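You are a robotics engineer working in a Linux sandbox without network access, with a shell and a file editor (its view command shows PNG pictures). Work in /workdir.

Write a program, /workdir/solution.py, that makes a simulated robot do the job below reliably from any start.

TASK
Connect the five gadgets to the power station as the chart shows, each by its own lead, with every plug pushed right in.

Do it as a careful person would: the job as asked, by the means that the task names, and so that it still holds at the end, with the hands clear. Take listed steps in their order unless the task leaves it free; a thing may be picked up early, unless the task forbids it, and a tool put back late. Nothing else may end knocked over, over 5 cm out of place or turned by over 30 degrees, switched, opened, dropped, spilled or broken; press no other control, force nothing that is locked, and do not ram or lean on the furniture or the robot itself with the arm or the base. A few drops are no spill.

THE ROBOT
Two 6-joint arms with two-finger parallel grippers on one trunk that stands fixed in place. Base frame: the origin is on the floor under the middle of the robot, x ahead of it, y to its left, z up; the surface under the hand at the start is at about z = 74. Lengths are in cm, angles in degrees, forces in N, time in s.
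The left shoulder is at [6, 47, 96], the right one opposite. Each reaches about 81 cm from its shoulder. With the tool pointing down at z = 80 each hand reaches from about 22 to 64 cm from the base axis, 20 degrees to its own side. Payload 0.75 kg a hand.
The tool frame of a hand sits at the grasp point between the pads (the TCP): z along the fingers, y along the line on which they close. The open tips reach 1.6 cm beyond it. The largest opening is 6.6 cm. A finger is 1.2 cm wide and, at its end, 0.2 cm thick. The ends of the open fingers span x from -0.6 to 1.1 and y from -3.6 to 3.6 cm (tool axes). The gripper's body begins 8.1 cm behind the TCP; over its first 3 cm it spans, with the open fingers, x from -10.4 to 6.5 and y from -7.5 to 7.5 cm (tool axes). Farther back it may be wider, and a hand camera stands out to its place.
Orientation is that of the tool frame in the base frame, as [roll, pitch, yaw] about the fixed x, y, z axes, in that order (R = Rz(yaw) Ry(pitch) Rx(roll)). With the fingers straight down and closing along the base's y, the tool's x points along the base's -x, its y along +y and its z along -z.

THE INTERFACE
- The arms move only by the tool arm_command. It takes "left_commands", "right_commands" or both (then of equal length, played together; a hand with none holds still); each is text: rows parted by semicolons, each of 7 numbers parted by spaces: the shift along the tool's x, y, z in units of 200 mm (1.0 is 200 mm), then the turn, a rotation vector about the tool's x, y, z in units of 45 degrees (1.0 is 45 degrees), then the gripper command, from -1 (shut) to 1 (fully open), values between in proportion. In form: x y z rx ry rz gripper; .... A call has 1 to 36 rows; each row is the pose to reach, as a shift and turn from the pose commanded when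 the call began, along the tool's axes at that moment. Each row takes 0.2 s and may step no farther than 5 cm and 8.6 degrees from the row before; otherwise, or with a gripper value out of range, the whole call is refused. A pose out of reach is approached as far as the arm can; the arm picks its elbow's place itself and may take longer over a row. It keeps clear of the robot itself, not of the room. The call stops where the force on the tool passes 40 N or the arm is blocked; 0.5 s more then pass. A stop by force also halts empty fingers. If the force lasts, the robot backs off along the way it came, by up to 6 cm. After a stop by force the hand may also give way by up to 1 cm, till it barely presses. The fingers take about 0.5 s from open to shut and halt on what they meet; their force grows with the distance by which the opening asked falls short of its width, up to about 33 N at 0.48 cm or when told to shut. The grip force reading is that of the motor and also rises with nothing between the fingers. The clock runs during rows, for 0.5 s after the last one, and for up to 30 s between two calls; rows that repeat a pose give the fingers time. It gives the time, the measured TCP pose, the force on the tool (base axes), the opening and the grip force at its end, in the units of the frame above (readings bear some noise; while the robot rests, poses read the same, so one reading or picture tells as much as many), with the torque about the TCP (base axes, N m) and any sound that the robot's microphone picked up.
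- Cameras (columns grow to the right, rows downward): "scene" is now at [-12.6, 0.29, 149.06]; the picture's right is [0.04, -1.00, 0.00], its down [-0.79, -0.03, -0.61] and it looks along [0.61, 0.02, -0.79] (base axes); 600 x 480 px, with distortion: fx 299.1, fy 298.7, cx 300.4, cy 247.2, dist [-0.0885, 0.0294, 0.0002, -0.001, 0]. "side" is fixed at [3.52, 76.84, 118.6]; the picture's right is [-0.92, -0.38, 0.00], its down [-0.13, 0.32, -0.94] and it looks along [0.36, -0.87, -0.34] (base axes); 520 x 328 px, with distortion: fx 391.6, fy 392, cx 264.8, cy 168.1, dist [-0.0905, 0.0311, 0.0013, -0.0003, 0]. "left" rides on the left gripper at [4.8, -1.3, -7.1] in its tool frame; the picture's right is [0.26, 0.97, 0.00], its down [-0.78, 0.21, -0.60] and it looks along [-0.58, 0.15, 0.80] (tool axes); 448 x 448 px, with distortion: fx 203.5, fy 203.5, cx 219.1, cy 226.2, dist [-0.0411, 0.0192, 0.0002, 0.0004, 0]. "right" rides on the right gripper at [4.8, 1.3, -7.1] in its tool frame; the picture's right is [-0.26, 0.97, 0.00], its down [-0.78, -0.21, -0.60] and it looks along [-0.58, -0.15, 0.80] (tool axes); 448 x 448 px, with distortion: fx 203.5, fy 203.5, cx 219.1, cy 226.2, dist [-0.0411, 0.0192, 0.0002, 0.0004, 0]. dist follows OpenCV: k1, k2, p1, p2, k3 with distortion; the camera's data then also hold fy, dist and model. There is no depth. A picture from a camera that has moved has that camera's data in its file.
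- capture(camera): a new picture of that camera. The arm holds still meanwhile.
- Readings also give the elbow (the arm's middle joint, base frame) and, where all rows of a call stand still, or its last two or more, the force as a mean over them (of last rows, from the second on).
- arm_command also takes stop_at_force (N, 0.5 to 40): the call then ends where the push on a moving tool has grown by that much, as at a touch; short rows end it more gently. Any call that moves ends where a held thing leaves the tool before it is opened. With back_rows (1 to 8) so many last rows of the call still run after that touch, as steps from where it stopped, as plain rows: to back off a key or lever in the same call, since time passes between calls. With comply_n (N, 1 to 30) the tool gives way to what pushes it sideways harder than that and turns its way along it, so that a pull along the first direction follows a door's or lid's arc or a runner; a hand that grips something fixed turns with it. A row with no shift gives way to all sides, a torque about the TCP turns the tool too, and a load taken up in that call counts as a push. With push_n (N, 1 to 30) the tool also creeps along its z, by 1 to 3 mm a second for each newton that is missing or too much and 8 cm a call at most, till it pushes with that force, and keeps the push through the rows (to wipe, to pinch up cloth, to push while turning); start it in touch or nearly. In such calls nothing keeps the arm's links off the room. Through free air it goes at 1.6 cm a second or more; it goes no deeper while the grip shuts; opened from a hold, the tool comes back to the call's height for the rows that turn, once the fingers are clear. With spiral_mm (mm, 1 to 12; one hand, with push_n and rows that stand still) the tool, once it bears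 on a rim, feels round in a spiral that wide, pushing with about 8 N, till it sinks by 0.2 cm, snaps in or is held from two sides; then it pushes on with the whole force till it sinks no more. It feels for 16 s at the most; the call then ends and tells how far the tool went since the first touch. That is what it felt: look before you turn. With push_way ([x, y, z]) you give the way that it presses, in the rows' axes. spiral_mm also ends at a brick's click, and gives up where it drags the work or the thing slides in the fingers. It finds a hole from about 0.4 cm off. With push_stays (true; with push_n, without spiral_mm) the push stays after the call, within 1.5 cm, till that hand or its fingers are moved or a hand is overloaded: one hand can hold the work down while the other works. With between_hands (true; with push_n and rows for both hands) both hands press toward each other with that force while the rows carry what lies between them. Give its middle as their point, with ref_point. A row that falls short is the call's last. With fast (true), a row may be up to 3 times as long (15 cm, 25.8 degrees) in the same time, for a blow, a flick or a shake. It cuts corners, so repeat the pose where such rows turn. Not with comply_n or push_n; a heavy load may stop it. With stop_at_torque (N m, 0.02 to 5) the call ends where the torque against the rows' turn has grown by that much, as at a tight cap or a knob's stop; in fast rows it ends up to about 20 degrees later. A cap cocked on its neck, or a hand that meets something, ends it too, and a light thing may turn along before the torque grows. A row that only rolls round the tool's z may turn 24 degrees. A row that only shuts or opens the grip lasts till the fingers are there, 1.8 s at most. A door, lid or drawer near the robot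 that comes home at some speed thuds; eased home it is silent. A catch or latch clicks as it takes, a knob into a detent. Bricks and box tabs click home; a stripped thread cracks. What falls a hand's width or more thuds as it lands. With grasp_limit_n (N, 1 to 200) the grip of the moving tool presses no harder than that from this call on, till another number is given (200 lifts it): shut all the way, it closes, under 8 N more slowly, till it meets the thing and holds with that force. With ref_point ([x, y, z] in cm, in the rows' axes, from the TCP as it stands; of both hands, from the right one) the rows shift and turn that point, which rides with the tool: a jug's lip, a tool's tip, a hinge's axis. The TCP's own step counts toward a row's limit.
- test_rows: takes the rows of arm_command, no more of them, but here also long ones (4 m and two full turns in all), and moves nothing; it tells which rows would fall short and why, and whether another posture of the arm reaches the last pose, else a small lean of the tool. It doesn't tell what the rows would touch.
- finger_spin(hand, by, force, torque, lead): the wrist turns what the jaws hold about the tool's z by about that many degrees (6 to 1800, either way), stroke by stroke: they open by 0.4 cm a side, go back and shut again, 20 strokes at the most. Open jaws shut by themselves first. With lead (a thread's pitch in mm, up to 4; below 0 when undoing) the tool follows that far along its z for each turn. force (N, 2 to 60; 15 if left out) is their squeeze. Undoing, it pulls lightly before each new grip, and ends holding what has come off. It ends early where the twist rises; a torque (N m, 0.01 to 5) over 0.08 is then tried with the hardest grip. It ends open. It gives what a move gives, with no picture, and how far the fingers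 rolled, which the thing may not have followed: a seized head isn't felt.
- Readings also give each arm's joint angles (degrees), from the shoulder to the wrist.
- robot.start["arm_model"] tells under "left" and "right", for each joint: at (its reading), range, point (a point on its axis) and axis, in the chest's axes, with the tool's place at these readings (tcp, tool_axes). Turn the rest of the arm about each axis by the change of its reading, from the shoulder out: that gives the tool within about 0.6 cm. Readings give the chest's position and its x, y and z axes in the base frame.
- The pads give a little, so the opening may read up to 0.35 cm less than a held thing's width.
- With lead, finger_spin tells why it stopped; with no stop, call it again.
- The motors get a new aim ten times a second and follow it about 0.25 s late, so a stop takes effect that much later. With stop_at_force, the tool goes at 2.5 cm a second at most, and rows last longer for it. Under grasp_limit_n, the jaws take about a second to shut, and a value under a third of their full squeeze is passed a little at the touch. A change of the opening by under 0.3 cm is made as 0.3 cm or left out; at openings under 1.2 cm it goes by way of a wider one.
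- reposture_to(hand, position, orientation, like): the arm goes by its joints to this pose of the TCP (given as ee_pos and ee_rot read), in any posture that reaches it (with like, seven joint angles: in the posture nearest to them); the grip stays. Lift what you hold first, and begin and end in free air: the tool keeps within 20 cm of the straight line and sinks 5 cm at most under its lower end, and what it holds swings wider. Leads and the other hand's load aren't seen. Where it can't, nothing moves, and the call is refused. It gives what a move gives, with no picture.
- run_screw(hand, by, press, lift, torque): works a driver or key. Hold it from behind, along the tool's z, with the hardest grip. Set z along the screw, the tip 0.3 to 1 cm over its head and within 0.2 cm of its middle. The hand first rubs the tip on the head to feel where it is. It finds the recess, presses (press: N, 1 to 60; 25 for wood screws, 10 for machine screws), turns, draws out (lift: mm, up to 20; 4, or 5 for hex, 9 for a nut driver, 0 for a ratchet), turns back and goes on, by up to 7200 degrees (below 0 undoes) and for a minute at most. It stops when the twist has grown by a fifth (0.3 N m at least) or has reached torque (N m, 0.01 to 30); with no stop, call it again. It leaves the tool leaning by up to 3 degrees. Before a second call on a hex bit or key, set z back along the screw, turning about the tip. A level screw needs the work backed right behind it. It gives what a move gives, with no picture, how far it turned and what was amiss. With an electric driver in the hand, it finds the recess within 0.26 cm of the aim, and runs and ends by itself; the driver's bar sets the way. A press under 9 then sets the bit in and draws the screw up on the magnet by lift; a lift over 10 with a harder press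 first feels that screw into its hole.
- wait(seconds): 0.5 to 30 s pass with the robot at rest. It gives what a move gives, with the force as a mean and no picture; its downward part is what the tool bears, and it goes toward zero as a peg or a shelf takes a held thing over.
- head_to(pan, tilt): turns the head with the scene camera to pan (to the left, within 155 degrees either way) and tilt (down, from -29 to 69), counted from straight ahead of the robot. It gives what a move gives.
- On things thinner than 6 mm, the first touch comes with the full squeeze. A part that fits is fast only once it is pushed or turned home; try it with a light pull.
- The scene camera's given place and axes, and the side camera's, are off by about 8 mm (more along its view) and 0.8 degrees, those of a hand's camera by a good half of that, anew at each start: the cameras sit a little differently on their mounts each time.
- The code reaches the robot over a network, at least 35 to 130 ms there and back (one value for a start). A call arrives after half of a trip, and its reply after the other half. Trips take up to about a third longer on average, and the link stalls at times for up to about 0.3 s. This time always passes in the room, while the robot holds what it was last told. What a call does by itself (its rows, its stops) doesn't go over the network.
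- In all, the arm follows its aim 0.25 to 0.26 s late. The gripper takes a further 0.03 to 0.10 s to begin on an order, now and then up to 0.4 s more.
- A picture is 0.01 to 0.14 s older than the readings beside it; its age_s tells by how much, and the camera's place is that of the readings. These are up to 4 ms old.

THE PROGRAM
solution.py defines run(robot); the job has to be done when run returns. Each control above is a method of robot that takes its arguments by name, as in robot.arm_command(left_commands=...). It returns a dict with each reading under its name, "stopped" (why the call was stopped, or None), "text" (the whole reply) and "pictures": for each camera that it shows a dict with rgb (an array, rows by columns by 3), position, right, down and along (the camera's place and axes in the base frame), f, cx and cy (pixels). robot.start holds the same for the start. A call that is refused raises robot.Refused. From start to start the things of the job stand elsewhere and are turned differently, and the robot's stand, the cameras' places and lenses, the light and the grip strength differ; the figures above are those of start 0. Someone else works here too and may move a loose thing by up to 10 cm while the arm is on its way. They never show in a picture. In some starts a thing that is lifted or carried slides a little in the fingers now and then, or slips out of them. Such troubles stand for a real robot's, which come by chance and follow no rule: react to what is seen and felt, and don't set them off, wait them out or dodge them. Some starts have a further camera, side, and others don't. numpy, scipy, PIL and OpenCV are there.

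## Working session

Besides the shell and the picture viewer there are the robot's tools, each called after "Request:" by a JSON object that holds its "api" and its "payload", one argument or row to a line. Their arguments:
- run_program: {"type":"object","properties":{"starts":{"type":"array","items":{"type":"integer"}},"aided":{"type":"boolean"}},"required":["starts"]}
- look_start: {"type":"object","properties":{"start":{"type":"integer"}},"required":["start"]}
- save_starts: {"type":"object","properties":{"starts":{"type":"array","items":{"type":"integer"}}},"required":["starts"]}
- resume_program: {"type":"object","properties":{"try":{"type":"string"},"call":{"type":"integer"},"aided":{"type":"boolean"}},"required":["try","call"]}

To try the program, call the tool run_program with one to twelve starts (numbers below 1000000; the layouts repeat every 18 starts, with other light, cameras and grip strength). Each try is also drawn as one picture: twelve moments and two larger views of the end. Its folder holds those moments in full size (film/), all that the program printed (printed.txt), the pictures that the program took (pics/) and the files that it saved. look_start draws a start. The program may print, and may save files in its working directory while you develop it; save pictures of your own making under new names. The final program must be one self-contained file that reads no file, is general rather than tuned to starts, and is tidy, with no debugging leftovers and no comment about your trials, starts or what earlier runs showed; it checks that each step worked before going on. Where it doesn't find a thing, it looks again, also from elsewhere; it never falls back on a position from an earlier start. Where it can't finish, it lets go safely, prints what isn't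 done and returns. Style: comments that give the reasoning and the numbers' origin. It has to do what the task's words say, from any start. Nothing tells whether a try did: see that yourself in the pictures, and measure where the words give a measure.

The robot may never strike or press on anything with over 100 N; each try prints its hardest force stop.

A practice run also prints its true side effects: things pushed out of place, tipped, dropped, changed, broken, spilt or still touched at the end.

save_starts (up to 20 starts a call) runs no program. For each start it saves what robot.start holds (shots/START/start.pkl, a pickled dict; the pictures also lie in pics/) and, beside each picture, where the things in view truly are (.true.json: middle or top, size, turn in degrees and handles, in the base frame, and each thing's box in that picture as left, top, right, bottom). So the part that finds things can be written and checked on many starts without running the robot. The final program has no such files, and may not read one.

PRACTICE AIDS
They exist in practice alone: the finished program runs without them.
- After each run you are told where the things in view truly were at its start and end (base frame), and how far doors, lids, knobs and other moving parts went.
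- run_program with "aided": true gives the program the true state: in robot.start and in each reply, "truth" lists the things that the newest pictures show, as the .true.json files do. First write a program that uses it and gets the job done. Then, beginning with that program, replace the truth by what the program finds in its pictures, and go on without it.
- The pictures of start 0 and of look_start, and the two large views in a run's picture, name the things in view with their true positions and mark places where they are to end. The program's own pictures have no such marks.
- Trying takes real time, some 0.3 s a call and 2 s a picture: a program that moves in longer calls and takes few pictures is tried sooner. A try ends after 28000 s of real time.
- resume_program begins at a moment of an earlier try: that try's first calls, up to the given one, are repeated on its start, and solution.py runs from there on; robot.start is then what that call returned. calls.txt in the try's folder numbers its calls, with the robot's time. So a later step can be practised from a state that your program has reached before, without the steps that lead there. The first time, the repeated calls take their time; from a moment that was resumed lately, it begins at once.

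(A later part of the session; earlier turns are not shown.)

```bash
cd /workdir; wc -l src/*.py hooks/*.py; cat src/a_geom.py src/b_things.py
```

```text
   98 src/a_geom.py
  202 src/b_things.py
  140 src/c_view.py
  212 src/d_arm.py
  163 src/e_plugs.py
   81 src/f_plug.py
  467 src/g_job.py
   45 hooks/aid.py
   35 hooks/plan.py
   26 hooks/px.py
   23 hooks/px0.py
   71 hooks/rec.py
 1563 total
"""Connects five gadgets to the power station as the chart shows.

Lengths are in cm, forces in N and angles in degrees, except in rotation vectors.
Unless said otherwise, places are in the frame of the board that carries everything:
origin in the middle of its top, x away from the robot, y to the left, z up.
"""
import itertools

import cv2
import numpy as np
from scipy.optimize import least_squares, linear_sum_assignment
from scipy.spatial.transform import Rotation

X, Y, Z = AXES = np.eye(3)


class Setback(Exception):
    """A step did not work; it can be tried again after a fresh look."""


# ------------------------------------------------------------------ geometry

def unit(v):
    v = np.asarray(v, float)
    return v / np.maximum(np.linalg.norm(v, axis=-1, keepdims=True), 1e-9)


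def norm(v):
    return float(np.linalg.norm(v))


def turn(vector):
    return Rotation.from_rotvec(vector).as_matrix()


def about(axis, degrees):
    return turn(axis * np.radians(degrees))


def pose(axes=AXES, place=(0, 0, 0)):
    T = np.eye(4)
    T[:3, :3], T[:3, 3] = axes, place
    return T


def at(x, y, z):
    return pose(AXES, (x, y, z))


def inv(T):
    return pose(T[:3, :3].T, -T[:3, :3].T @ T[:3, 3])


def apply(T, points):
    return np.asarray(points, float) @ T[:3, :3].T + T[:3, 3]


def moved(T, step):
    """T shifted by step[:3] and turned about its own origin by step[3:]."""
    return pose(turn(step[3:]) @ T[:3, :3], T[:3, 3] + step[:3])


def by(x, y, z):
    """A step that only shifts."""
    return np.array([x, y, z, 0, 0, 0.0])


def step_to(A, B):
    """The step that moves pose A to pose B."""
    return np.r_[B[:3, 3] - A[:3, 3], Rotation.from_matrix(B[:3, :3] @ A[:3, :3].T).as_rotvec()]


def squared_up(axes):
    u, _, v = np.linalg.svd(np.asarray(axes, float))
    return u @ v


def heading(T):
    return float(np.degrees(np.arctan2(T[1, 0], T[0, 0])))


def hand_axes(tilt, yaw=0.0):
    """Fingers down, closing across the heading yaw, their tips tilted towards it."""
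    return about(Z, yaw) @ about(Y, -tilt) @ np.diag([-1.0, 1.0, -1.0])


def spread(shift, degrees, lever=(0, 0, 0), axes=AXES):
    """Covariance of a step, from deviations along and about the given axes.

    lever leads from the point about which the thing may turn to its origin.
    """
    sigma = np.r_[np.broadcast_to(shift, 3), np.radians(np.broadcast_to(degrees, 3))]
    A = np.eye(6)
    A[:3, 3:] = np.cross(AXES, lever).T
    A = A @ np.kron(np.eye(2), axes) * np.maximum(sigma, 1e-4)
    return A @ A.T


# ---------------------------------------------------------------- the things
# All sizes were measured on the kit, by fitting its edges in many pictures at once.

# An edge is sought as a step in a weighted sum of log R, G, B that is larger inside the
# thing than around it. Weights that sum to about zero are blind to shadows.
LIGHT = np.ones(3) / 3
CONTRAST = {
    'blue': (-.7, 0, .7), 'orange': (.9, 0, -.7), 'green': (-1, 1, 0), 'pink': (.4, -1.1, .7),
    'grey': (-.9, 0, .7), 'dark': (-.6, -.2, .2), 'wood': (1, 0, -1), 'glass': (-.6, .1, .6),
    'yellow': (.5, .5, -1), 'black': (-.9, 0, .5), 'purple': (0, -.8, .8),
    'red': (.7, -.9, 0), 'white': (-.3, 0, .9)}

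BOARD_HALF = (20.0, 37.0)
BOARD_THICKNESS = 0.9
TABLE_Z = 74.0              # in the base frame, from the robot's description

# The housings stand in cradles that are open to the front: x and y of the middle of the
# front face, (depth, width, height), edge radius, colour, and the plug that they take.
HOUSINGS = {
    'station': (7.95, 3.0, (11.0, 21.0, 8.45), 0.49, 'dark', 'wide'),
    'speaker': (13.35, 30.55, (5.5, 9.0, 7.52), 0.75, 'blue', 'flat'),
    'clock': (14.35, 20.05, (4.5, 7.78, 7.52), 0.63, 'orange', 'flat'),
    'fan': (12.85, -12.95, (6.0, 6.63, 4.58), 0.69, 'green', 'barrel'),
    'night light': (12.25, -22.45, (6.6, 6.66, 4.69), 0.61, 'pink', 'barrel'),
    'battery': (8.85, -31.95, (10.0, 6.86, 4.08), 0.72, 'grey', 'flat')}
TOPS = {'fan': 10.2, 'night light': 9.2}    # with the head and the dome on them
PORT_PITCH, PORT_Z, SOCKET_Z = 3.8, 3.2, 2.2

LEADS = ('red', 'yellow', 'black', 'white', 'purple')
CORD_LENGTH = 37.5
# A plug's frame: origin in the middle of its body, x towards its nose, y across its width.
BODY_LENGTH, SLEEVE_LENGTH, SLEEVE_RADII = 2.6, 0.9, (0.32, 0.24)
# kind: body (width, height, edge radius), nose (length, width, height, edge radius),
# and the opening that the gripper reads when it holds the body.
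PLUGS = {
    'wide': ((1.7, 0.9, 0.3), (0.9, 1.2, 0.45, 0.03), 1.59),
    'flat': ((1.3, 0.8, 0.25), (0.7, 0.83, 0.26, 0.12), 1.19),
    'barrel': ((1.2, 1.2, 0.45), (1.0, 0.55, 0.55, 0.27), 1.08)}

# One finger in the tool frame, y counted outward from its pad; triangulated from the hand's
# camera at several openings. First its outline as (from, to, inward, samples), then two
# convex hulls that cover it.
FINGER_EDGES = (((0.55, 0.22, 1.28), (1.32, 1.56, -2.2), (-1, -0.3, -0.3), 12),
                ((0.19, 0.17, 1.57), (-0.32, 0.15, 1.56), (0, 1, -1), 3),
                ((-0.66, 0.15, 1.28), (-2.41, 0.56, -4.85), (0, 1, 0), 16))
FINGER_HULLS = (
    np.array([[0.48, 0.15, 1.6], [-0.58, 0.05, 1.6], [0.48, 0, 1.6], [-2.5, 0.55, -5.2],
              [1.55, 1.9, -3.2], [1.9, 0.6, -5.2]]),
    np.array([[1.55, 1.9, -3.2], [1.7, 2.8, -3.6], [1.9, 3.4, -4.3], [2.0, 3.6, -5.2],
              [2.2, 4.6, -8.0], [1.9, 0.5, -5.2], [-2.5, 0.5, -5.2], [-2.5, 0.9, -8.1],
              [1.9, 0.8, -8.1]]))
# The face of the gripper's body that is nearest the fingers, from the robot's description.
PALM = np.array(list(itertools.product(np.linspace(-10.4, 6.5, 7), np.linspace(-7.5, 7.5, 7), [-8.1])))
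FINGERTIP = np.array([0, 0, 1.6])
WRIST = np.array([0, 0, -20.0])
FULL_OPENING = 6.6


def line(a, b, inward, contrast, count):
    """Samples of an edge, one a row: point, direction, inward direction, contrast."""
    a, b = np.asarray(a, float), np.asarray(b, float)
    rest = np.r_[unit(b - a), inward, contrast]
    return np.c_[np.linspace(a, b, count), np.tile(rest, (count, 1))]


def rectangle(middle, u, v, contrast, count):
    """The edges of a flat rectangle with half sides u and v, short of its corners."""
    return np.vstack([line(middle + s * a - 0.6 * b, middle + s * a + 0.6 * b, -s * unit(a),
                           contrast, count) for a, b in ((u, v), (v, u)) for s in (1, -1)])


def outline(middle, size, radius, eye, contrast, spacing=0.45, most=7):
    """The silhouette of a box with rounded edges, as seen from eye."""
    core = np.maximum(np.asarray(size) / 2 - radius, 1e-3)
    edges = []
    for k, sa, sb in itertools.product(range(3), (1, -1), (1, -1)):
        a, b = (k + 1) % 3, (k + 2) % 3
        p = middle + sa * core[a] * AXES[a] + sb * core[b] * AXES[b]
        out = unit((p - eye)[a] * AXES[b] - (p - eye)[b] * AXES[a])
        if out[a] * sa * out[b] * sb >= 0:
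            out = out * np.sign(out[a] * sa + out[b] * sb)
            reach = 0.85 * core[k] * AXES[k]
            count = int(np.clip(2 * core[k] / spacing, 2, most))
            edges.append(line(p + radius * out - reach, p + radius * out + reach, -out,
                              contrast, count))
    return np.vstack(edges)


def placed(edges, T):
    R = T[:3, :3].T
    return np.c_[apply(T, edges[:, :3]), edges[:, 3:6] @ R, edges[:, 6:9] @ R, edges[:, 9:]]


def crossings(eye, points, middle, size):
    """Whether each ray from eye through a point meets a box, and if so before the point."""
    ray = points - eye
    ray = np.where(np.abs(ray) < 1e-6, 1e-6, ray)
    a, b = (middle - size / 2 - eye) / ray, (middle + size / 2 - eye) / ray
    enter, leave = np.minimum(a, b).max(1), np.maximum(a, b).min(1)
    meets = (enter < leave) & (enter > 0)
    return meets, meets & (enter < 0.97)


class Housing:
    """The station or a gadget. Its frame has its origin at the foot of its front face."""

    def __init__(self, name):
        x, y, size, self.radius, self.colour, self.kind = HOUSINGS[name]
        self.name, self.pose, self.size = name, at(x, y, 0), np.array(size)
        self.middle, self.top = self.size * (0.5, 0, 0.5), TOPS.get(name, size[2])

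    def mouth(self, port=3):
        """A socket's place. Port 1 is the leftmost; a gadget's one socket is in the middle."""
        return np.array([0, (3 - port) * PORT_PITCH, PORT_Z if self.kind == 'wide' else SOCKET_Z])

    def edges(self, eye):
        edges = [outline(self.middle, self.size, self.radius, eye, CONTRAST[self.colour],
                         most=14 if self.kind == 'wide' else 7)]
        if self.name == 'clock':        # its display
            edges.append(rectangle(5.4 * Z, 3.156 * Y, 1.532 * Z, CONTRAST['glass'], 5))
        if norm(eye) > 50:              # from so far, a socket is no more than a pixel or two
            return np.vstack(edges)
        if self.kind == 'wide':         # each port is a dark hole in a light frame
            for port in range(1, 6):
                edges += [rectangle(self.mouth(port), 1.305 * Y, 0.853 * Z, 0.7 * LIGHT, 4),
                          rectangle(self.mouth(port), 0.655 * Y, 0.26 * Z, -0.7 * LIGHT, 3)]
        elif self.kind == 'flat':
            edges.append(rectangle(self.mouth(), 0.433 * Y, 0.153 * Z, -0.7 * LIGHT, 3))
        else:
            rim = np.array([about(X, a) @ Y for a in range(0, 360, 30)])
            edges.append(np.c_[self.mouth() + 0.282 * rim, np.cross(rim, X), -rim,
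                               np.tile(-0.7 * LIGHT, (len(rim), 1))])
        return np.vstack(edges)


class Kit:
    """The board with the housings on it."""

    def __init__(self):
        self.housings = [Housing(name) for name in HOUSINGS]
        self.station, *self.gadgets = self.housings

    def hides(self, eye, points, margin=-0.45):
        """Which points lie behind a housing, or with a margin above zero, near its outline."""
        hidden = np.zeros(len(points), bool)
        for housing in self.housings:
            local = inv(housing.pose)
            hidden |= crossings(apply(local, eye), apply(local, points), housing.middle,
                                housing.size + 2 * margin)[1 if margin < 0 else 0]
        return hidden

    def edges(self, eye):
        (dx, dy), wood = BOARD_HALF, CONTRAST['wood']
        edges = [line((-18, s * dy, 0), (12, s * dy, 0), -s * Y, wood, 12) for s in (1, -1)]
        edges.append(line((-dx, -35, 0), (-dx, 35, 0), X, wood, 20))
        edges += [placed(h.edges(apply(inv(h.pose), eye)), h.pose) for h in self.housings]
        edges = np.vstack(edges)
        return edges[~self.hides(eye, edges[:, :3])]

    def clear_of(self, tool, opening):
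        """Whether a hand keeps 0.4 cm off every housing."""
        fingers = np.vstack(FINGER_HULLS) + opening / 2 * Y
        hand = np.vstack([PALM, fingers, fingers * (1, -1, 1)])
        for housing in self.housings:
            points = apply(inv(housing.pose) @ tool, hand)
            over = np.all(np.abs(points - housing.middle)[:, :2] < housing.size[:2] / 2 + 0.4, 1)
            if np.any(points[over, 2] < housing.top + 0.4):
                return False
        return True


def finger_edges(opening):
    edges = []
    for mirror in ((1, 1, 1), (1, -1, 1)):
        for a, b, inward, count in FINGER_EDGES:
            a, b = (a + opening / 2 * Y) * mirror, (b + opening / 2 * Y) * mirror
            edges.append(line(a, b, np.multiply(inward, mirror), -LIGHT, count))
    return np.vstack(edges)


def plug_edges(kind, colour, eye, with_nose=True):
    """A plug's silhouette: body, the cord's tapering sleeve, and the metal nose."""
    (width, height, radius), nose, _ = PLUGS[kind]
    size, contrast = np.array([BODY_LENGTH, width, height]), CONTRAST[colour]
    body = outline(np.zeros(3), size, radius, eye, contrast, spacing=0.2, most=9)
    root, end = -BODY_LENGTH / 2 * X, -(BODY_LENGTH / 2 + SLEEVE_LENGTH) * X
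    sleeve_box = (root + end) / 2, np.array([SLEEVE_LENGTH, 0.75, 0.75])
    body = body[~crossings(eye, body[:, :3], *sleeve_box)[0]]
    side = unit(np.cross(X, eye))
    rest = [line(root - 0.1 * X + s * SLEEVE_RADII[0] * side, end + s * SLEEVE_RADII[1] * side,
                 -s * side, contrast, 5) for s in (1, -1)]
    if with_nose:
        middle = (BODY_LENGTH + nose[0]) / 2 * X
        rest.append(outline(middle, nose[:3], nose[3], eye, CONTRAST['grey'], spacing=0.2))
    rest = np.vstack(rest)
    return np.vstack([body, rest[~crossings(eye, rest[:, :3], np.zeros(3), size + 0.06)[0]]])


def box_corners(middle, size):
    return middle + np.array(list(itertools.product((-0.5, 0.5), repeat=3))) * size
```

```bash
cd /workdir; cat src/c_view.py src/d_arm.py
```

```text
# ------------------------------------------------------------------ pictures

def sample(image, uv):
    """The image's values at any array of pixel places."""
    uv = np.asarray(uv, np.float32)
    count = uv.size // 2
    table = np.zeros((-(-count // 1024) * 1024, 2), np.float32)
    table[:count] = uv.reshape(-1, 2)
    out = cv2.remap(image, table.reshape(-1, 1024, 2), None, cv2.INTER_LINEAR,
                    borderMode=cv2.BORDER_REPLICATE)
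    return out.reshape((-1,) + image.shape[2:])[:count].reshape(uv.shape[:-1] + image.shape[2:])


def camera_pose(picture):
    axes = np.array([picture['right'], picture['down'], picture['along']]).T
    return pose(squared_up(axes), picture['position'])


class Fit:
    """A pose found in a picture, its covariance, and how many edge samples agree with it."""

    def __init__(self, found, cov, agreeing, visible):
        self.pose, self.cov, self.agreeing, self.visible = found, cov, agreeing, visible
        self.share = agreeing / max(visible, 1)


class View:
    """A picture, its camera's pose, and a mask of what the hand hides in it."""

    def __init__(self, picture):
        self.rgb = np.asarray(picture['rgb'])[:, :, :3]
        self.focal = np.array([picture['f'], picture.get('fy', picture['f'])])
        self.centre = np.array([picture['cx'], picture['cy']])
        self.distortion = np.array(picture.get('dist', np.zeros(5)), float)
        self.given = self.camera = camera_pose(picture)
        # The offset of 20 grey levels keeps the grain of dark parts from making edges.
        self.log = np.log(cv2.GaussianBlur(self.rgb.astype(np.float32), (0, 0), 0.7) + 20)
        self.hidden = np.zeros(self.rgb.shape[:2], np.uint8)

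    def project(self, points, limit=9.0):
        """Pixel places of points in the camera's frame."""
        xy = np.clip(points[..., :2] / np.maximum(points[..., 2:], 0.5), -30, 30)
        x, y = xy[..., 0], xy[..., 1]
        k1, k2, p1, p2, k3 = self.distortion
        r2 = np.minimum(x * x + y * y, limit)
        scale = 1 + r2 * (k1 + r2 * (k2 + r2 * k3))
        return np.stack([x * scale + 2 * p1 * x * y + p2 * (r2 + 2 * x * x),
                         y * scale + p1 * (r2 + 2 * y * y) + 2 * p2 * x * y],
                        -1) * self.focal + self.centre

    def pixels(self, points):
        return self.project(apply(inv(self.camera), points))

    def shows(self, uv):
        inside = np.all((uv > 3) & (uv < np.array(self.hidden.shape[::-1]) - 4), -1)
        return inside & (sample(self.hidden, uv) == 0)

    def hide(self, hull, margin):
        """Masks a convex thing, given by its corners in the camera's frame."""
        share = np.linspace(0, 1, 4)[:, None, None, None]
        points = (hull[:, None] + (hull[None] - hull[:, None]) * share).reshape(-1, 3)
        corners = cv2.convexHull(np.round(self.project(points, 1.2)).astype(np.int32))
        cv2.fillConvexPoly(self.hidden, corners, 1)
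        cv2.polylines(self.hidden, [corners], True, 1, 2 * margin + 1)

    def lay_out(self, model, T):
        """The model's edges at pose T, with their pixel places and inward normals."""
        relative = inv(self.camera) @ T
        edges = model(inv(relative)[:3, 3])
        seen = placed(edges, relative)
        uv = self.project(seen[:, :3])
        along = unit(self.project(seen[:, :3] + 0.02 * seen[:, 3:6]) - uv)
        normal = np.c_[-along[:, 1], along[:, 0]]
        inward = self.project(seen[:, :3] + 0.02 * seen[:, 6:9]) - uv
        normal *= np.sign(np.sum(normal * inward, 1))[:, None]
        ahead = seen[:, 2] > 2
        return edges[ahead], uv[ahead], normal[ahead]

    def nearest_steps(self, uv, normal, contrast, reach):
        """Offset and height of the best step within reach pixels along each normal."""
        offset = np.arange(-reach - 1.5, reach + 1.6, 0.5)
        strip = sample(self.log, uv[:, None] + offset[None, :, None] * normal[:, None])
        profile = np.einsum('nkc,nc->nk', strip, contrast)
        rise, offset = profile[:, 4:] - profile[:, :-4], offset[2:-2]
        k = 1 + np.argmax((rise * (1 - 0.4 * (offset / reach) ** 2))[:, 1:-1], 1)
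        i = np.arange(len(k))
        k = (k + (rise[i, k + 1] > rise[i, k]) * (k < len(offset) - 2)
             - (rise[i, k - 1] > rise[i, k]) * (k > 1))
        a, b, c = rise[i, k - 1], rise[i, k], rise[i, k + 1]
        peak = (b >= a) & (b >= c)
        return offset[k] + 0.25 * (a - c) / np.minimum(a - 2 * b + c, -1e-6) * peak, b * peak

    def fit(self, model, guess, cov, reaches=(4, 3, 2), start=None):
        """Moves a model from its guessed pose onto the picture's edges (a Kalman update).

        Edges are good to about 0.3 pixels, but neighbours err alike, so each counts as 0.7.
        """
        prior = information = np.linalg.inv(cov)
        step = np.zeros(6) if start is None else step_to(guess, start)
        for reach in reaches:
            edges, uv, normal = self.lay_out(model, moved(guess, step))
            visible = self.shows(uv) if len(uv) else np.zeros(0, bool)
            if visible.sum() < 4:
                return Fit(guess, cov, 0, 0)
            offset, height = self.nearest_steps(uv, normal, edges[:, 9:], reach)
            use = visible & (height > 0.06)
            points, normal = edges[use, :3], normal[use]
            found = uv[use] + offset[use, None] * normal

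            def misses(s):
                return np.sum((self.pixels(apply(moved(guess, s), points)) - found) * normal, 1)

            for _ in range(3):
                miss = misses(step)
                J = np.array([(misses(step + 1e-4 * d) - miss) / 1e-4 for d in np.eye(6)]).T
                weight = (np.minimum(height[use] / 0.2, 1) / 0.7) ** 2 / (1 + (4 * miss / reach) ** 2)
                information = prior + J.T @ (J * weight[:, None])
                step = step - np.linalg.solve(information, J.T @ (weight * miss) + prior @ step)
        agreeing = int(np.sum(np.abs(misses(step)) < 0.8))
        return Fit(moved(guess, step), np.linalg.inv(information), agreeing, int(visible.sum()))

    def search(self, model, guess, cov, tries=4000, keep=4, reaches=(8, 6, 4, 3, 2)):
        """Like fit, for a guess that may be far off: it starts from the best of many poses."""
        edges, uv, normal = self.lay_out(model, guess)
        if len(edges) < 4:
            return Fit(guess, cov, 0, 0)
        steps = np.random.default_rng(0).multivariate_normal(np.zeros(6), cov, tries)
        smooth, scores = cv2.GaussianBlur(self.log, (0, 0), 1.5), []
        arms = edges[:, :3] @ guess[:3, :3].T
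        for part in np.array_split(steps, max(tries // 500, 1)):
            points = arms @ turn(part[:, 3:]).transpose(0, 2, 1) + part[:, None, :3]
            uv = self.pixels(points + guess[:3, 3])
            rise = np.sum((sample(smooth, uv + 3 * normal) - sample(smooth, uv - 3 * normal))
                          * edges[:, 9:], -1)
            scores.append(np.sum(np.clip(rise, -0.1, 0.3) * self.shows(uv), 1))
        best = steps[np.argsort(-np.concatenate(scores))[:keep]]
        fits = [self.fit(model, guess, cov, reaches, moved(guess, s)) for s in best]
        return max(fits, key=lambda f: f.agreeing)


# ------------------------------------------------------------------ the arms

JOINTS = [0, 1, 3, 4, 5, 6]     # the third reading is no joint
# Joint stiffness in N m per radian, from how far the tool trails its command under load.
STIFFNESS = np.array([170, 220, 260, 100, 155, 40.0])
# What is fitted for an arm, with its likely size: six joint zero errors (degrees), a shift
# of the shoulder, and a shift of the finger model on the wrist.
ERROR_MEAN = np.r_[np.zeros(9), 0.14, 0, 0.2]
ERROR_SIGMA = np.r_[np.full(6, 3.0), 1.5, 1.5, 1.0, 0.08, 0.08, 0.08]
# Upper arm and forearm add up to 60.6 cm; a nearly straight arm steers poorly.
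LONGEST_REACH = 58.5


class Arm:
    """One arm, with the calibration that turns its readings into true poses."""

    def __init__(self, job, side):
        start = job.robot.start
        self.job, self.side, self.sign = job, side, 1 if side == 'left' else -1
        self.model = start['arm_model'][side]
        self.chest = pose(squared_up(np.array(start['chest axes']).T), start['chest position'])
        self.shoulder = apply(self.chest, self.model['point'][1])
        self.errors = ERROR_MEAN.copy()
        self.take_readings(start)
        self.command, self.opening = self.reading, FULL_OPENING
        self.given_mount = self.mount = inv(self.reading) @ camera_pose(start['pictures'][side])
        self.parked = False
        self.plug = self.held = None    # what it holds, and that plug's pose in the tool's frame

    def take_readings(self, reply):
        def read(name):
            return np.array(reply[f'{self.side}_{name}'], float)

        axes = Rotation.from_euler('xyz', read('ee_rot'), degrees=True).as_matrix()
        self.reading = pose(axes, read('ee_pos'))
        self.angles = read('joint angles')[JOINTS]
        self.force = read('wrist_force')
        self.gap = float(read('finger_gap'))

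    # -- kinematics, in the base frame

    def chain(self, angles):
        """The tool's pose, and each joint's axis and a point on it."""
        T, axes, points = self.chest, [], []
        for k, angle in zip(JOINTS, angles):
            axis, point = unit(self.model['axis'][k]), np.array(self.model['point'][k])
            axes.append(T[:3, :3] @ axis)
            points.append(apply(T, point))
            R = about(axis, angle - self.model['at'][k])
            T = T @ pose(R, point - R @ point)
        tool = pose(squared_up(np.array(self.model['tool_axes']).T), self.model['tcp'])
        return T @ tool, np.array(axes), np.array(points)

    def angles_for(self, target):
        angles, scale = self.angles.copy(), np.array([1, 1, 1, 20, 20, 20])
        for _ in range(25):
            T, axes, points = self.chain(angles)
            J = np.c_[np.cross(axes, T[:3, 3] - points), axes].T * scale[:, None]
            change = np.linalg.solve(J.T @ J + np.eye(6), J.T @ (step_to(T, target) * scale))
            angles += np.degrees(change) / max(1, norm(change) / 0.4)
            if norm(change) < 1e-3:
                break
        return angles

    def correction(self, angles, errors):
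        return at(*errors[6:9]) @ self.chain(angles + errors[:6])[0] @ inv(self.chain(angles)[0])

    def truly(self, reading, angles, errors=None):
        errors = self.errors if errors is None else errors
        return self.correction(angles, errors) @ reading @ at(*errors[9:])

    def give(self, point, force):
        """The step by which a command has to lead for the arm to press so at a tool point."""
        T, axes, points = self.chain(self.angles)
        levers = np.cross(axes, apply(T, point) - points) / 100
        R = self.job.board[:3, :3]
        bend = levers @ (R @ force) / STIFFNESS
        return np.r_[bend @ np.cross(axes, T[:3, 3] - points) @ R, bend @ axes @ R]

    # -- poses in the board's frame

    def tool(self):
        return inv(self.job.board) @ self.truly(self.reading, self.angles)

    def reading_for(self, target):
        wanted = reading = self.job.board @ target @ at(*-self.errors[9:])
        for _ in range(2):
            reading = inv(self.correction(self.angles_for(reading), self.errors)) @ wanted
        return reading

    def stretch(self, target):
        """How far the wrist is from the shoulder with the tool at target."""
        return norm(apply(self.job.board @ target, WRIST) - self.errors[6:9] - self.shoulder)

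    def within_reach(self, target, reach=LONGEST_REACH - 2):
        """The target, drawn level towards the shoulder as far as it has to be."""
        towards = apply(inv(self.job.board), self.shoulder) - apply(target, WRIST)
        excess = max(self.stretch(target) - reach, 0)
        return at(*excess * unit(towards * (1, 1, 0))) @ target

    # -- moving

    def send(self, commands, opening=None, pace=3.0, rest=1):
        """Plays a path of commanded poses. Tells whether it ran to its end."""
        self.opening = self.opening if opening is None else opening
        grip = np.clip(2 * self.opening / FULL_OPENING - 1, -1, 1)
        path, last = [], self.command
        for command in commands:
            step = step_to(last, command)
            count = int(max(norm(step[:3]) / pace, np.degrees(norm(step[3:])) / 7)) + 1
            path += [moved(last, step * (k + 1) / count) for k in range(count)]
            last = command
        path += [last] * rest
        self.parked = False
        for first in range(0, len(path), 36):
            part = path[first:first + 36]
            rows = [step_to(np.eye(4), inv(self.command) @ T) for T in part]
            text = ';'.join(' '.join(f'{v:.5f}' for v in (*r[:3] / 20, *r[3:] * 4 / np.pi, grip))
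                            for r in rows)
            reply = self.job.call('arm_command', **{f'{self.side}_commands': text})
            self.take_readings(reply)
            self.command = part[-1]
            if reply['stopped']:
                self.command = self.reading
                return False
        return True

    def move(self, *targets, **how):
        """Goes through true poses in free air; the tool may come to rest 1 cm off."""
        if not self.send([self.reading_for(T) for T in targets], **how):
            raise Setback(f'the {self.side} arm was stopped on its way')

    def stepped(self, command, step):
        """A command with a step added that is given in the board's axes."""
        R = self.job.board[:3, :3]
        return moved(command, np.r_[R @ step[:3], R @ step[3:]])

    def shift(self, step, **how):
        return self.send([self.stepped(self.command, step)], **how)

    def nudge(self, target, gain=1.0, **how):
        """Adds what is still missing to the command, which takes out sag and friction."""
        if not self.shift(step_to(self.tool(), target) * gain, **how):
            raise Setback(f'the {self.side} arm met something')

    def set_opening(self, opening, rest=3):
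        self.send([], opening, rest=rest)

    def rise(self, height):
        tool = self.tool()
        if tool[2, 3] < height - 1:
            self.move(self.within_reach(at(0, 0, height - tool[2, 3]) @ tool, LONGEST_REACH + 1))

    def park(self):
        """Out to its own side, clear of the other arm and of the head's view."""
        if not self.parked:
            self.send([pose(hand_axes(0), (28, 40 * self.sign, 98))], FULL_OPENING, pace=4)
            self.parked = True

    # -- seeing

    def look(self):
        view = self.job.picture(self.side)
        view.reading, view.angles, view.gap = view.given @ inv(self.given_mount), self.angles, self.gap
        self.place_view(view)
        return view

    def place_view(self, view):
        view.tool = inv(self.job.board) @ self.truly(view.reading, view.angles)
        view.camera = view.tool @ self.mount
        self.hide_fingers(view, (1, -1))

    def hide_fingers(self, view, sides):
        view.hidden[:] = 0
        for hull, side in itertools.product(FINGER_HULLS, sides):
            view.hide(apply(inv(self.mount), (hull + view.gap / 2 * Y) * (1, side, 1)), 2)

    def fit_mount(self, views):
        """Finds the camera's true place on the hand from the outline of the fingers."""
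        fingers, cov = np.eye(4), spread(0.55, 0.35, lever=-self.given_mount[:3, 3])
        for k, view in enumerate(views):
            view.camera = self.given_mount
            view.hidden[:] = 0
            model = lambda eye, gap=view.gap: finger_edges(gap)
            found = view.fit(model, fingers, cov) if k else view.search(model, fingers, cov, 12000)
            if found.share < 0.6:
                return False
            fingers, cov = found.pose, found.cov
        self.mount = inv(fingers) @ self.given_mount
        return True

    def fit_errors(self, views):
        """Fits the errors to the cameras' poses that the board's edges gave.

        Returns each view's misfit in units of what the model leaves, 0.08 cm and 0.3 degrees.
        """
        scale = np.r_[np.full(3, 1 / 0.08), np.full(3, 1 / np.radians(0.3))]

        def misfits(errors):
            return np.array([step_to(self.truly(v.reading, v.angles, errors) @ self.mount,
                                     self.job.board @ v.measured) * scale for v in views])

        def residuals(errors):
            miss = misfits(errors)
            size = np.linalg.norm(miss, axis=1, keepdims=True)
            soft = miss / (1 + (size / 3) ** 2) ** 0.3      # one wrong view must not rule
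            return np.r_[soft.ravel(), (errors - ERROR_MEAN) / ERROR_SIGMA]

        self.errors = least_squares(residuals, self.errors, x_scale=ERROR_SIGMA, max_nfev=20).x
        return np.linalg.norm(misfits(self.errors), axis=1)
```

```bash
cd /workdir; cat src/e_plugs.py src/f_plug.py
```

```text
# ------------------------------------------------------------- finding plugs

# (log R/G, log B/G) of each lead less that of the board's wood. Taken against the wood,
# these hardly change with the light or a camera's colour cast.
HUES = {'red': (0.87, 0.27), 'yellow': (-0.01, -0.9), 'purple': (0.16, 1.08),
        'black': (-0.2, 0.39), 'white': (-0.2, 0.39)}


def ramp(value, zero, one):
    return np.clip((value - zero) / (one - zero), 0, 1)


def on_board(points, margin=0.0):
    return np.all(np.abs(points[..., :2]) < np.array(BOARD_HALF) - margin, -1)


class Colours:
    """How much each pixel of a view looks like each lead, from 0 to 1."""

    def __init__(self, view, kit):
        self.view = view
        height, width = view.hidden.shape
        uv = np.stack(np.meshgrid(np.arange(width), np.arange(height)), -1).astype(np.float32)
        lens = np.array([[view.focal[0], 0, view.centre[0]], [0, view.focal[1], view.centre[1]],
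                         [0, 0, 1]])
        xy = cv2.undistortPoints(uv.reshape(-1, 1, 2), lens, view.distortion).reshape(-1, 2)
        rays, eye = np.c_[xy, np.ones(len(xy))] @ view.camera[:3, :3].T, view.camera[:3, 3]
        ground = eye + rays * (eye[2] / np.maximum(-rays[:, 2:], 1e-3))
        free = (on_board(ground, -14) & (ground[:, 0] < 13) & ~kit.hides(eye, ground, 0.4)
                & (view.hidden.ravel() == 0))
        self.ground, self.free = ground.reshape(height, width, 3), free.reshape(height, width)
        wood = self.free & on_board(self.ground, 0.3)
        log = np.log(cv2.GaussianBlur(view.rgb.astype(np.float32), (0, 0), 0.7) + 6)
        hue = log[..., ::2] - log[..., 1:2]
        self.hue = hue - (np.median(hue[wood], 0) if wood.sum() > 500 else (0.22, -0.4))
        # Black and white differ in brightness alone: against their surroundings, black is
        # about 1.1 darker in log G and white 0.35 brighter. The grey table has their hue.
        grey = np.clip(40 * log[..., 1], 0, 255).astype(np.uint8)
        window = 2 * int(np.clip(2.5 * view.focal[0] / eye[2], 8, 50)) + 1
        grey[~self.free] = np.median(grey[self.free]) if self.free.any() else 0
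        self.lighter = log[..., 1] - cv2.medianBlur(grey, window) / 40
        self.wood, self.maps = wood, {}

    def of(self, colour):
        if colour not in self.maps:
            hue = np.array(HUES[colour], np.float32)
            share = self.hue @ hue / (hue @ hue)
            aside = np.linalg.norm(self.hue - np.clip(share, -0.5, 2)[..., None] * hue, axis=-1)
            likeness = ramp(share, 0.2, 0.75)
            if colour == 'black':       # its sides mirror the wood, but are darker than shadows
                likeness = ramp(np.minimum(share, 1) - 0.8 * self.lighter, 0.6, 1.1)
                likeness *= ramp(self.lighter + 0.2 * ~self.wood, -0.2, -0.45)
            elif colour == 'white':
                likeness *= ramp(self.lighter - 0.45 * ~self.wood, -0.4, -0.2)
                # Where purple blurs into wood, the mixture is grey too.
                likeness *= ramp(cv2.dilate(self.hue[..., 1], np.ones((5, 5))), 0.7, 0.55)
            likeness *= ramp(aside / np.maximum(share, 1), 0.32, 0.16)
            self.maps[colour] = (likeness * self.free).astype(np.float32)
        return self.maps[colour]

    def from_above(self, image, middle, half, per_cm, height=0.5):
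        """The image laid onto a level plane, and the place of each of its cells."""
        steps = np.arange(-half, half + 1e-6, 1 / per_cm)
        cells = np.stack(np.meshgrid(middle[0] + steps, middle[1] + steps, [height],
                                     indexing='ij'), -1)[:, :, 0]
        ahead = apply(inv(self.view.camera), cells)[..., 2] > 2
        uv = self.view.pixels(cells)
        return sample(image, uv) * (ahead & self.view.shows(uv)), cells

    def all_but(self, colour):
        return np.max([self.of(other) for other in LEADS if other != colour], 0)


def lying(kind, x, y, yaw, on_edge=False):
    width, height, _ = PLUGS[kind][0]
    return pose(about(Z, yaw) @ about(X, 90 * on_edge), (x, y, (width if on_edge else height) / 2))


def likeness(colours, colour, kind, T, shifts=np.zeros((1, 3))):
    """How well a plug at T, shifted by each of shifts, matches: colour inside, none outside."""
    view, image = colours.view, colours.of(colour)
    eye = apply(inv(T), view.camera[:3, 3])
    edges = placed(plug_edges(kind, colour, eye, False), T)
    gap = max(0.13, 1.1 * norm(eye) / view.focal[0])        # just over a pixel
    cord = apply(T, np.outer([-1.6, -2.0, -2.4, -2.8], X))
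    core = apply(T, np.outer([-0.8, -0.3, 0.3, 0.8], X))

    def mean(points):
        return sample(image, view.pixels(points + shifts[:, None])).mean(1)

    border = mean(edges[:, :3] + gap * edges[:, 6:9]) - mean(edges[:, :3] - gap * edges[:, 6:9])
    return 0.7 * border + 0.15 * mean(cord) + 0.15 * mean(core)


class Sighting:
    def __init__(self, kind, on_edge, found, score):
        self.kind, self.on_edge, self.pose, self.score = kind, on_edge, found, score


def lying_spread(T, shift, yaw):
    """A plug lies flat, give or take a cord under it."""
    return spread((shift, shift, 0.06), (4, 2, yaw), axes=about(Z, heading(T)))


def spot_plugs(colours, colour, kinds, middle, half):
    """For each thick patch of the colour within half of middle, what it may be, best first."""
    view, per_cm = colours.view, 10
    above, cells = colours.from_above(colours.of(colour), middle, half, per_cm)
    patch = (cv2.GaussianBlur(above, (0, 0), 1) > 0.45).astype(np.uint8)
    thickness = cv2.GaussianBlur(cv2.distanceTransform(patch, cv2.DIST_L2, 5), (0, 0), 2) / per_cm
    # What is much thicker than a plug is the table, the floor or the robot's trunk.
    thickness *= cv2.distanceTransform((thickness < 1.3).astype(np.uint8), cv2.DIST_L2, 5) > 3 * per_cm
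    patches = []
    for _ in range(4):
        k = np.unravel_index(np.argmax(thickness), thickness.shape)
        if thickness[k] < 0.28:         # a cord is 0.175 to either side, a plug at least 0.4
            break
        place = cells[k]
        thickness[np.linalg.norm(cells - place, axis=-1) < 1.4] = 0
        grid = np.arange(-1, 1.01, 0.167)
        shifts = np.array(list(itertools.product(grid, grid, [0])))
        turned = [(likeness(colours, colour, kinds[0], lying(kinds[0], *place[:2], yaw), shifts)
                   .max(), yaw) for yaw in range(-180, 180, 15)]
        sightings = []
        for kind, on_edge in itertools.product(kinds, (False, True)):
            if on_edge and kind == 'barrel':
                continue
            tried = []
            for _, yaw in sorted(turned, reverse=True)[:4]:
                T = lying(kind, *place[:2], yaw, on_edge)
                scores = likeness(colours, colour, kind, T, shifts)
                tried.append((scores.max(), at(*shifts[np.argmax(scores)]) @ T))
            T = max(tried, key=lambda t: t[0])[1]
            model = lambda eye: plug_edges(kind, colour, eye)
            reach = max(0.25 * view.focal[0] / norm(place - view.camera[:3, 3]), 2)
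            found = view.fit(model, T, lying_spread(T, 0.3, 10), (reach, 2, 2))
            score = 0.7 * likeness(colours, colour, kind, found.pose)[0] + 0.3 * found.share
            # Plugs are rarely on edge; shadows on the grey table can pass for black or white.
            score -= 0.05 * on_edge + 0.2 * (colour in ('black', 'white') and not on_board(place))
            sightings.append(Sighting(kind, on_edge, found.pose, score))
        patches.append(sorted(sightings, key=lambda s: -s.score))
    patches.sort(key=lambda p: -p[0].score)
    return [p for k, p in enumerate(patches)
            if all(norm(p[0].pose[:3, 3] - q[0].pose[:3, 3]) > 1 for q in patches[:k])]




def match(plugs, patches, least, slack):
    """Pairs a lead's plugs with patches: each plug with its sighting, if it has one.

    A sighting may score a little under its patch's best, as the kinds look much alike;
    being near the plug's last place counts too.
    """
    best = [[next(s for s in patch if s.kind == plug.kind) for patch in patches] for plug in plugs]
    gain = np.zeros((len(plugs), len(patches)))
    for i, k in np.ndindex(*gain.shape):
        seen, last = best[i][k], plugs[i].pose
        if seen.score > max(least, patches[k][0].score - slack):
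            gain[i, k] = seen.score - (0.05 if last is None else
                                       0.01 * min(norm((seen.pose - last)[:2, 3]), 10))
    return [(plugs[i], best[i][k]) for i, k in zip(*linear_sum_assignment(-gain)) if gain[i, k]]


class Plug:
    def __init__(self, colour, housing, port=3):
        self.colour, self.kind, self.housing, self.port = colour, housing.kind, housing, port
        self.name = f'{colour} {"wide" if self.kind == "wide" else "small"} plug'
        (self.width, self.height, _), self.nose, self.held_gap = PLUGS[self.kind]
        self.tip = (BODY_LENGTH / 2 + self.nose[0]) * X
        self.pose = None        # where it was last seen
        self.state = 'loose'    # or 'started', with its nose in its socket, or 'home'
        self.on_edge = False
        self.mate = None        # the lead's other end
        self.setbacks = 0

    @property
    def socket(self):
        return self.housing.pose @ at(*self.housing.mouth(self.port))

    @property
    def home(self):
        return self.socket @ at(-BODY_LENGTH / 2, 0, 0)

    def edges(self, with_nose=True):
        return lambda eye: plug_edges(self.kind, self.colour, eye, with_nose)

    def socket_edges(self, eye):
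        """Its housing's edges in its socket's frame."""
        mouth = self.housing.mouth(self.port)
        return placed(self.housing.edges(eye + mouth), at(*-mouth))

    def hide_in(self, view, place, margin=2):
        """Masks the plug at that place, with the first of its cord."""
        relative = inv(view.camera) @ place
        for middle, size in ((0 * X, (BODY_LENGTH, self.width, self.height)),
                             (self.tip - self.nose[0] / 2 * X, self.nose[:3]),
                             (-2 * X, (1.6, 0.6, 0.6))):
            corners = apply(relative, box_corners(middle, size))
            if corners[:, 2].min() > 1:
                view.hide(corners, margin)


def cord_course(a, b):
    """Roughly where a cord comes to lie between plugs at poses a and b.

    It is stiff enough to spread into a parabola that bulges towards the robot.
    """
    a, b = (apply(T, -(BODY_LENGTH / 2 + SLEEVE_LENGTH) * X)[:2] for T in (a, b))
    t = np.linspace(0, 1, 60)[:, None]
    for depth in np.arange(20, 0, -0.5):
        course = a + (b - a) * t - 4 * depth * t * (1 - t) * (1, 0)
        if np.linalg.norm(np.diff(course, axis=0), axis=1).sum() < CORD_LENGTH:
            break
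    return course


def spine(place):
    """Points along a plug and the first of its cord, which other cords have to keep off."""
    return apply(place, np.outer([-2.4, -1.2, 0, 1.2, 2.2], X))[:, :2]


def distance(points, others):
    if not len(others):
        return np.inf
    return np.linalg.norm(points[:, None] - others[None], axis=-1).min()


def cords_near(colours, plug):
    """Points at which cords show within 6 cm of a lying plug, in that plug's frame."""
    view = colours.view
    hidden = view.hidden.copy()
    plug.hide_in(view, plug.pose, 4)
    others, cells = colours.from_above(colours.all_but(plug.colour), plug.pose[:2, 3], 6, 5)
    own, _ = colours.from_above(colours.of(plug.colour), plug.pose[:2, 3], 6, 5)
    view.hidden = hidden
    local = apply(inv(level(plug.pose)), cells)[..., :2]
    own *= np.abs(local[..., 1]) > -0.6 - 0.6 * local[..., 0]    # not the cord that leaves it
    return local[np.maximum(others, own) > 0.5]


def level(place, height=0.0):
    return pose(about(Z, heading(place)), (*place[:2, 3], height))
```

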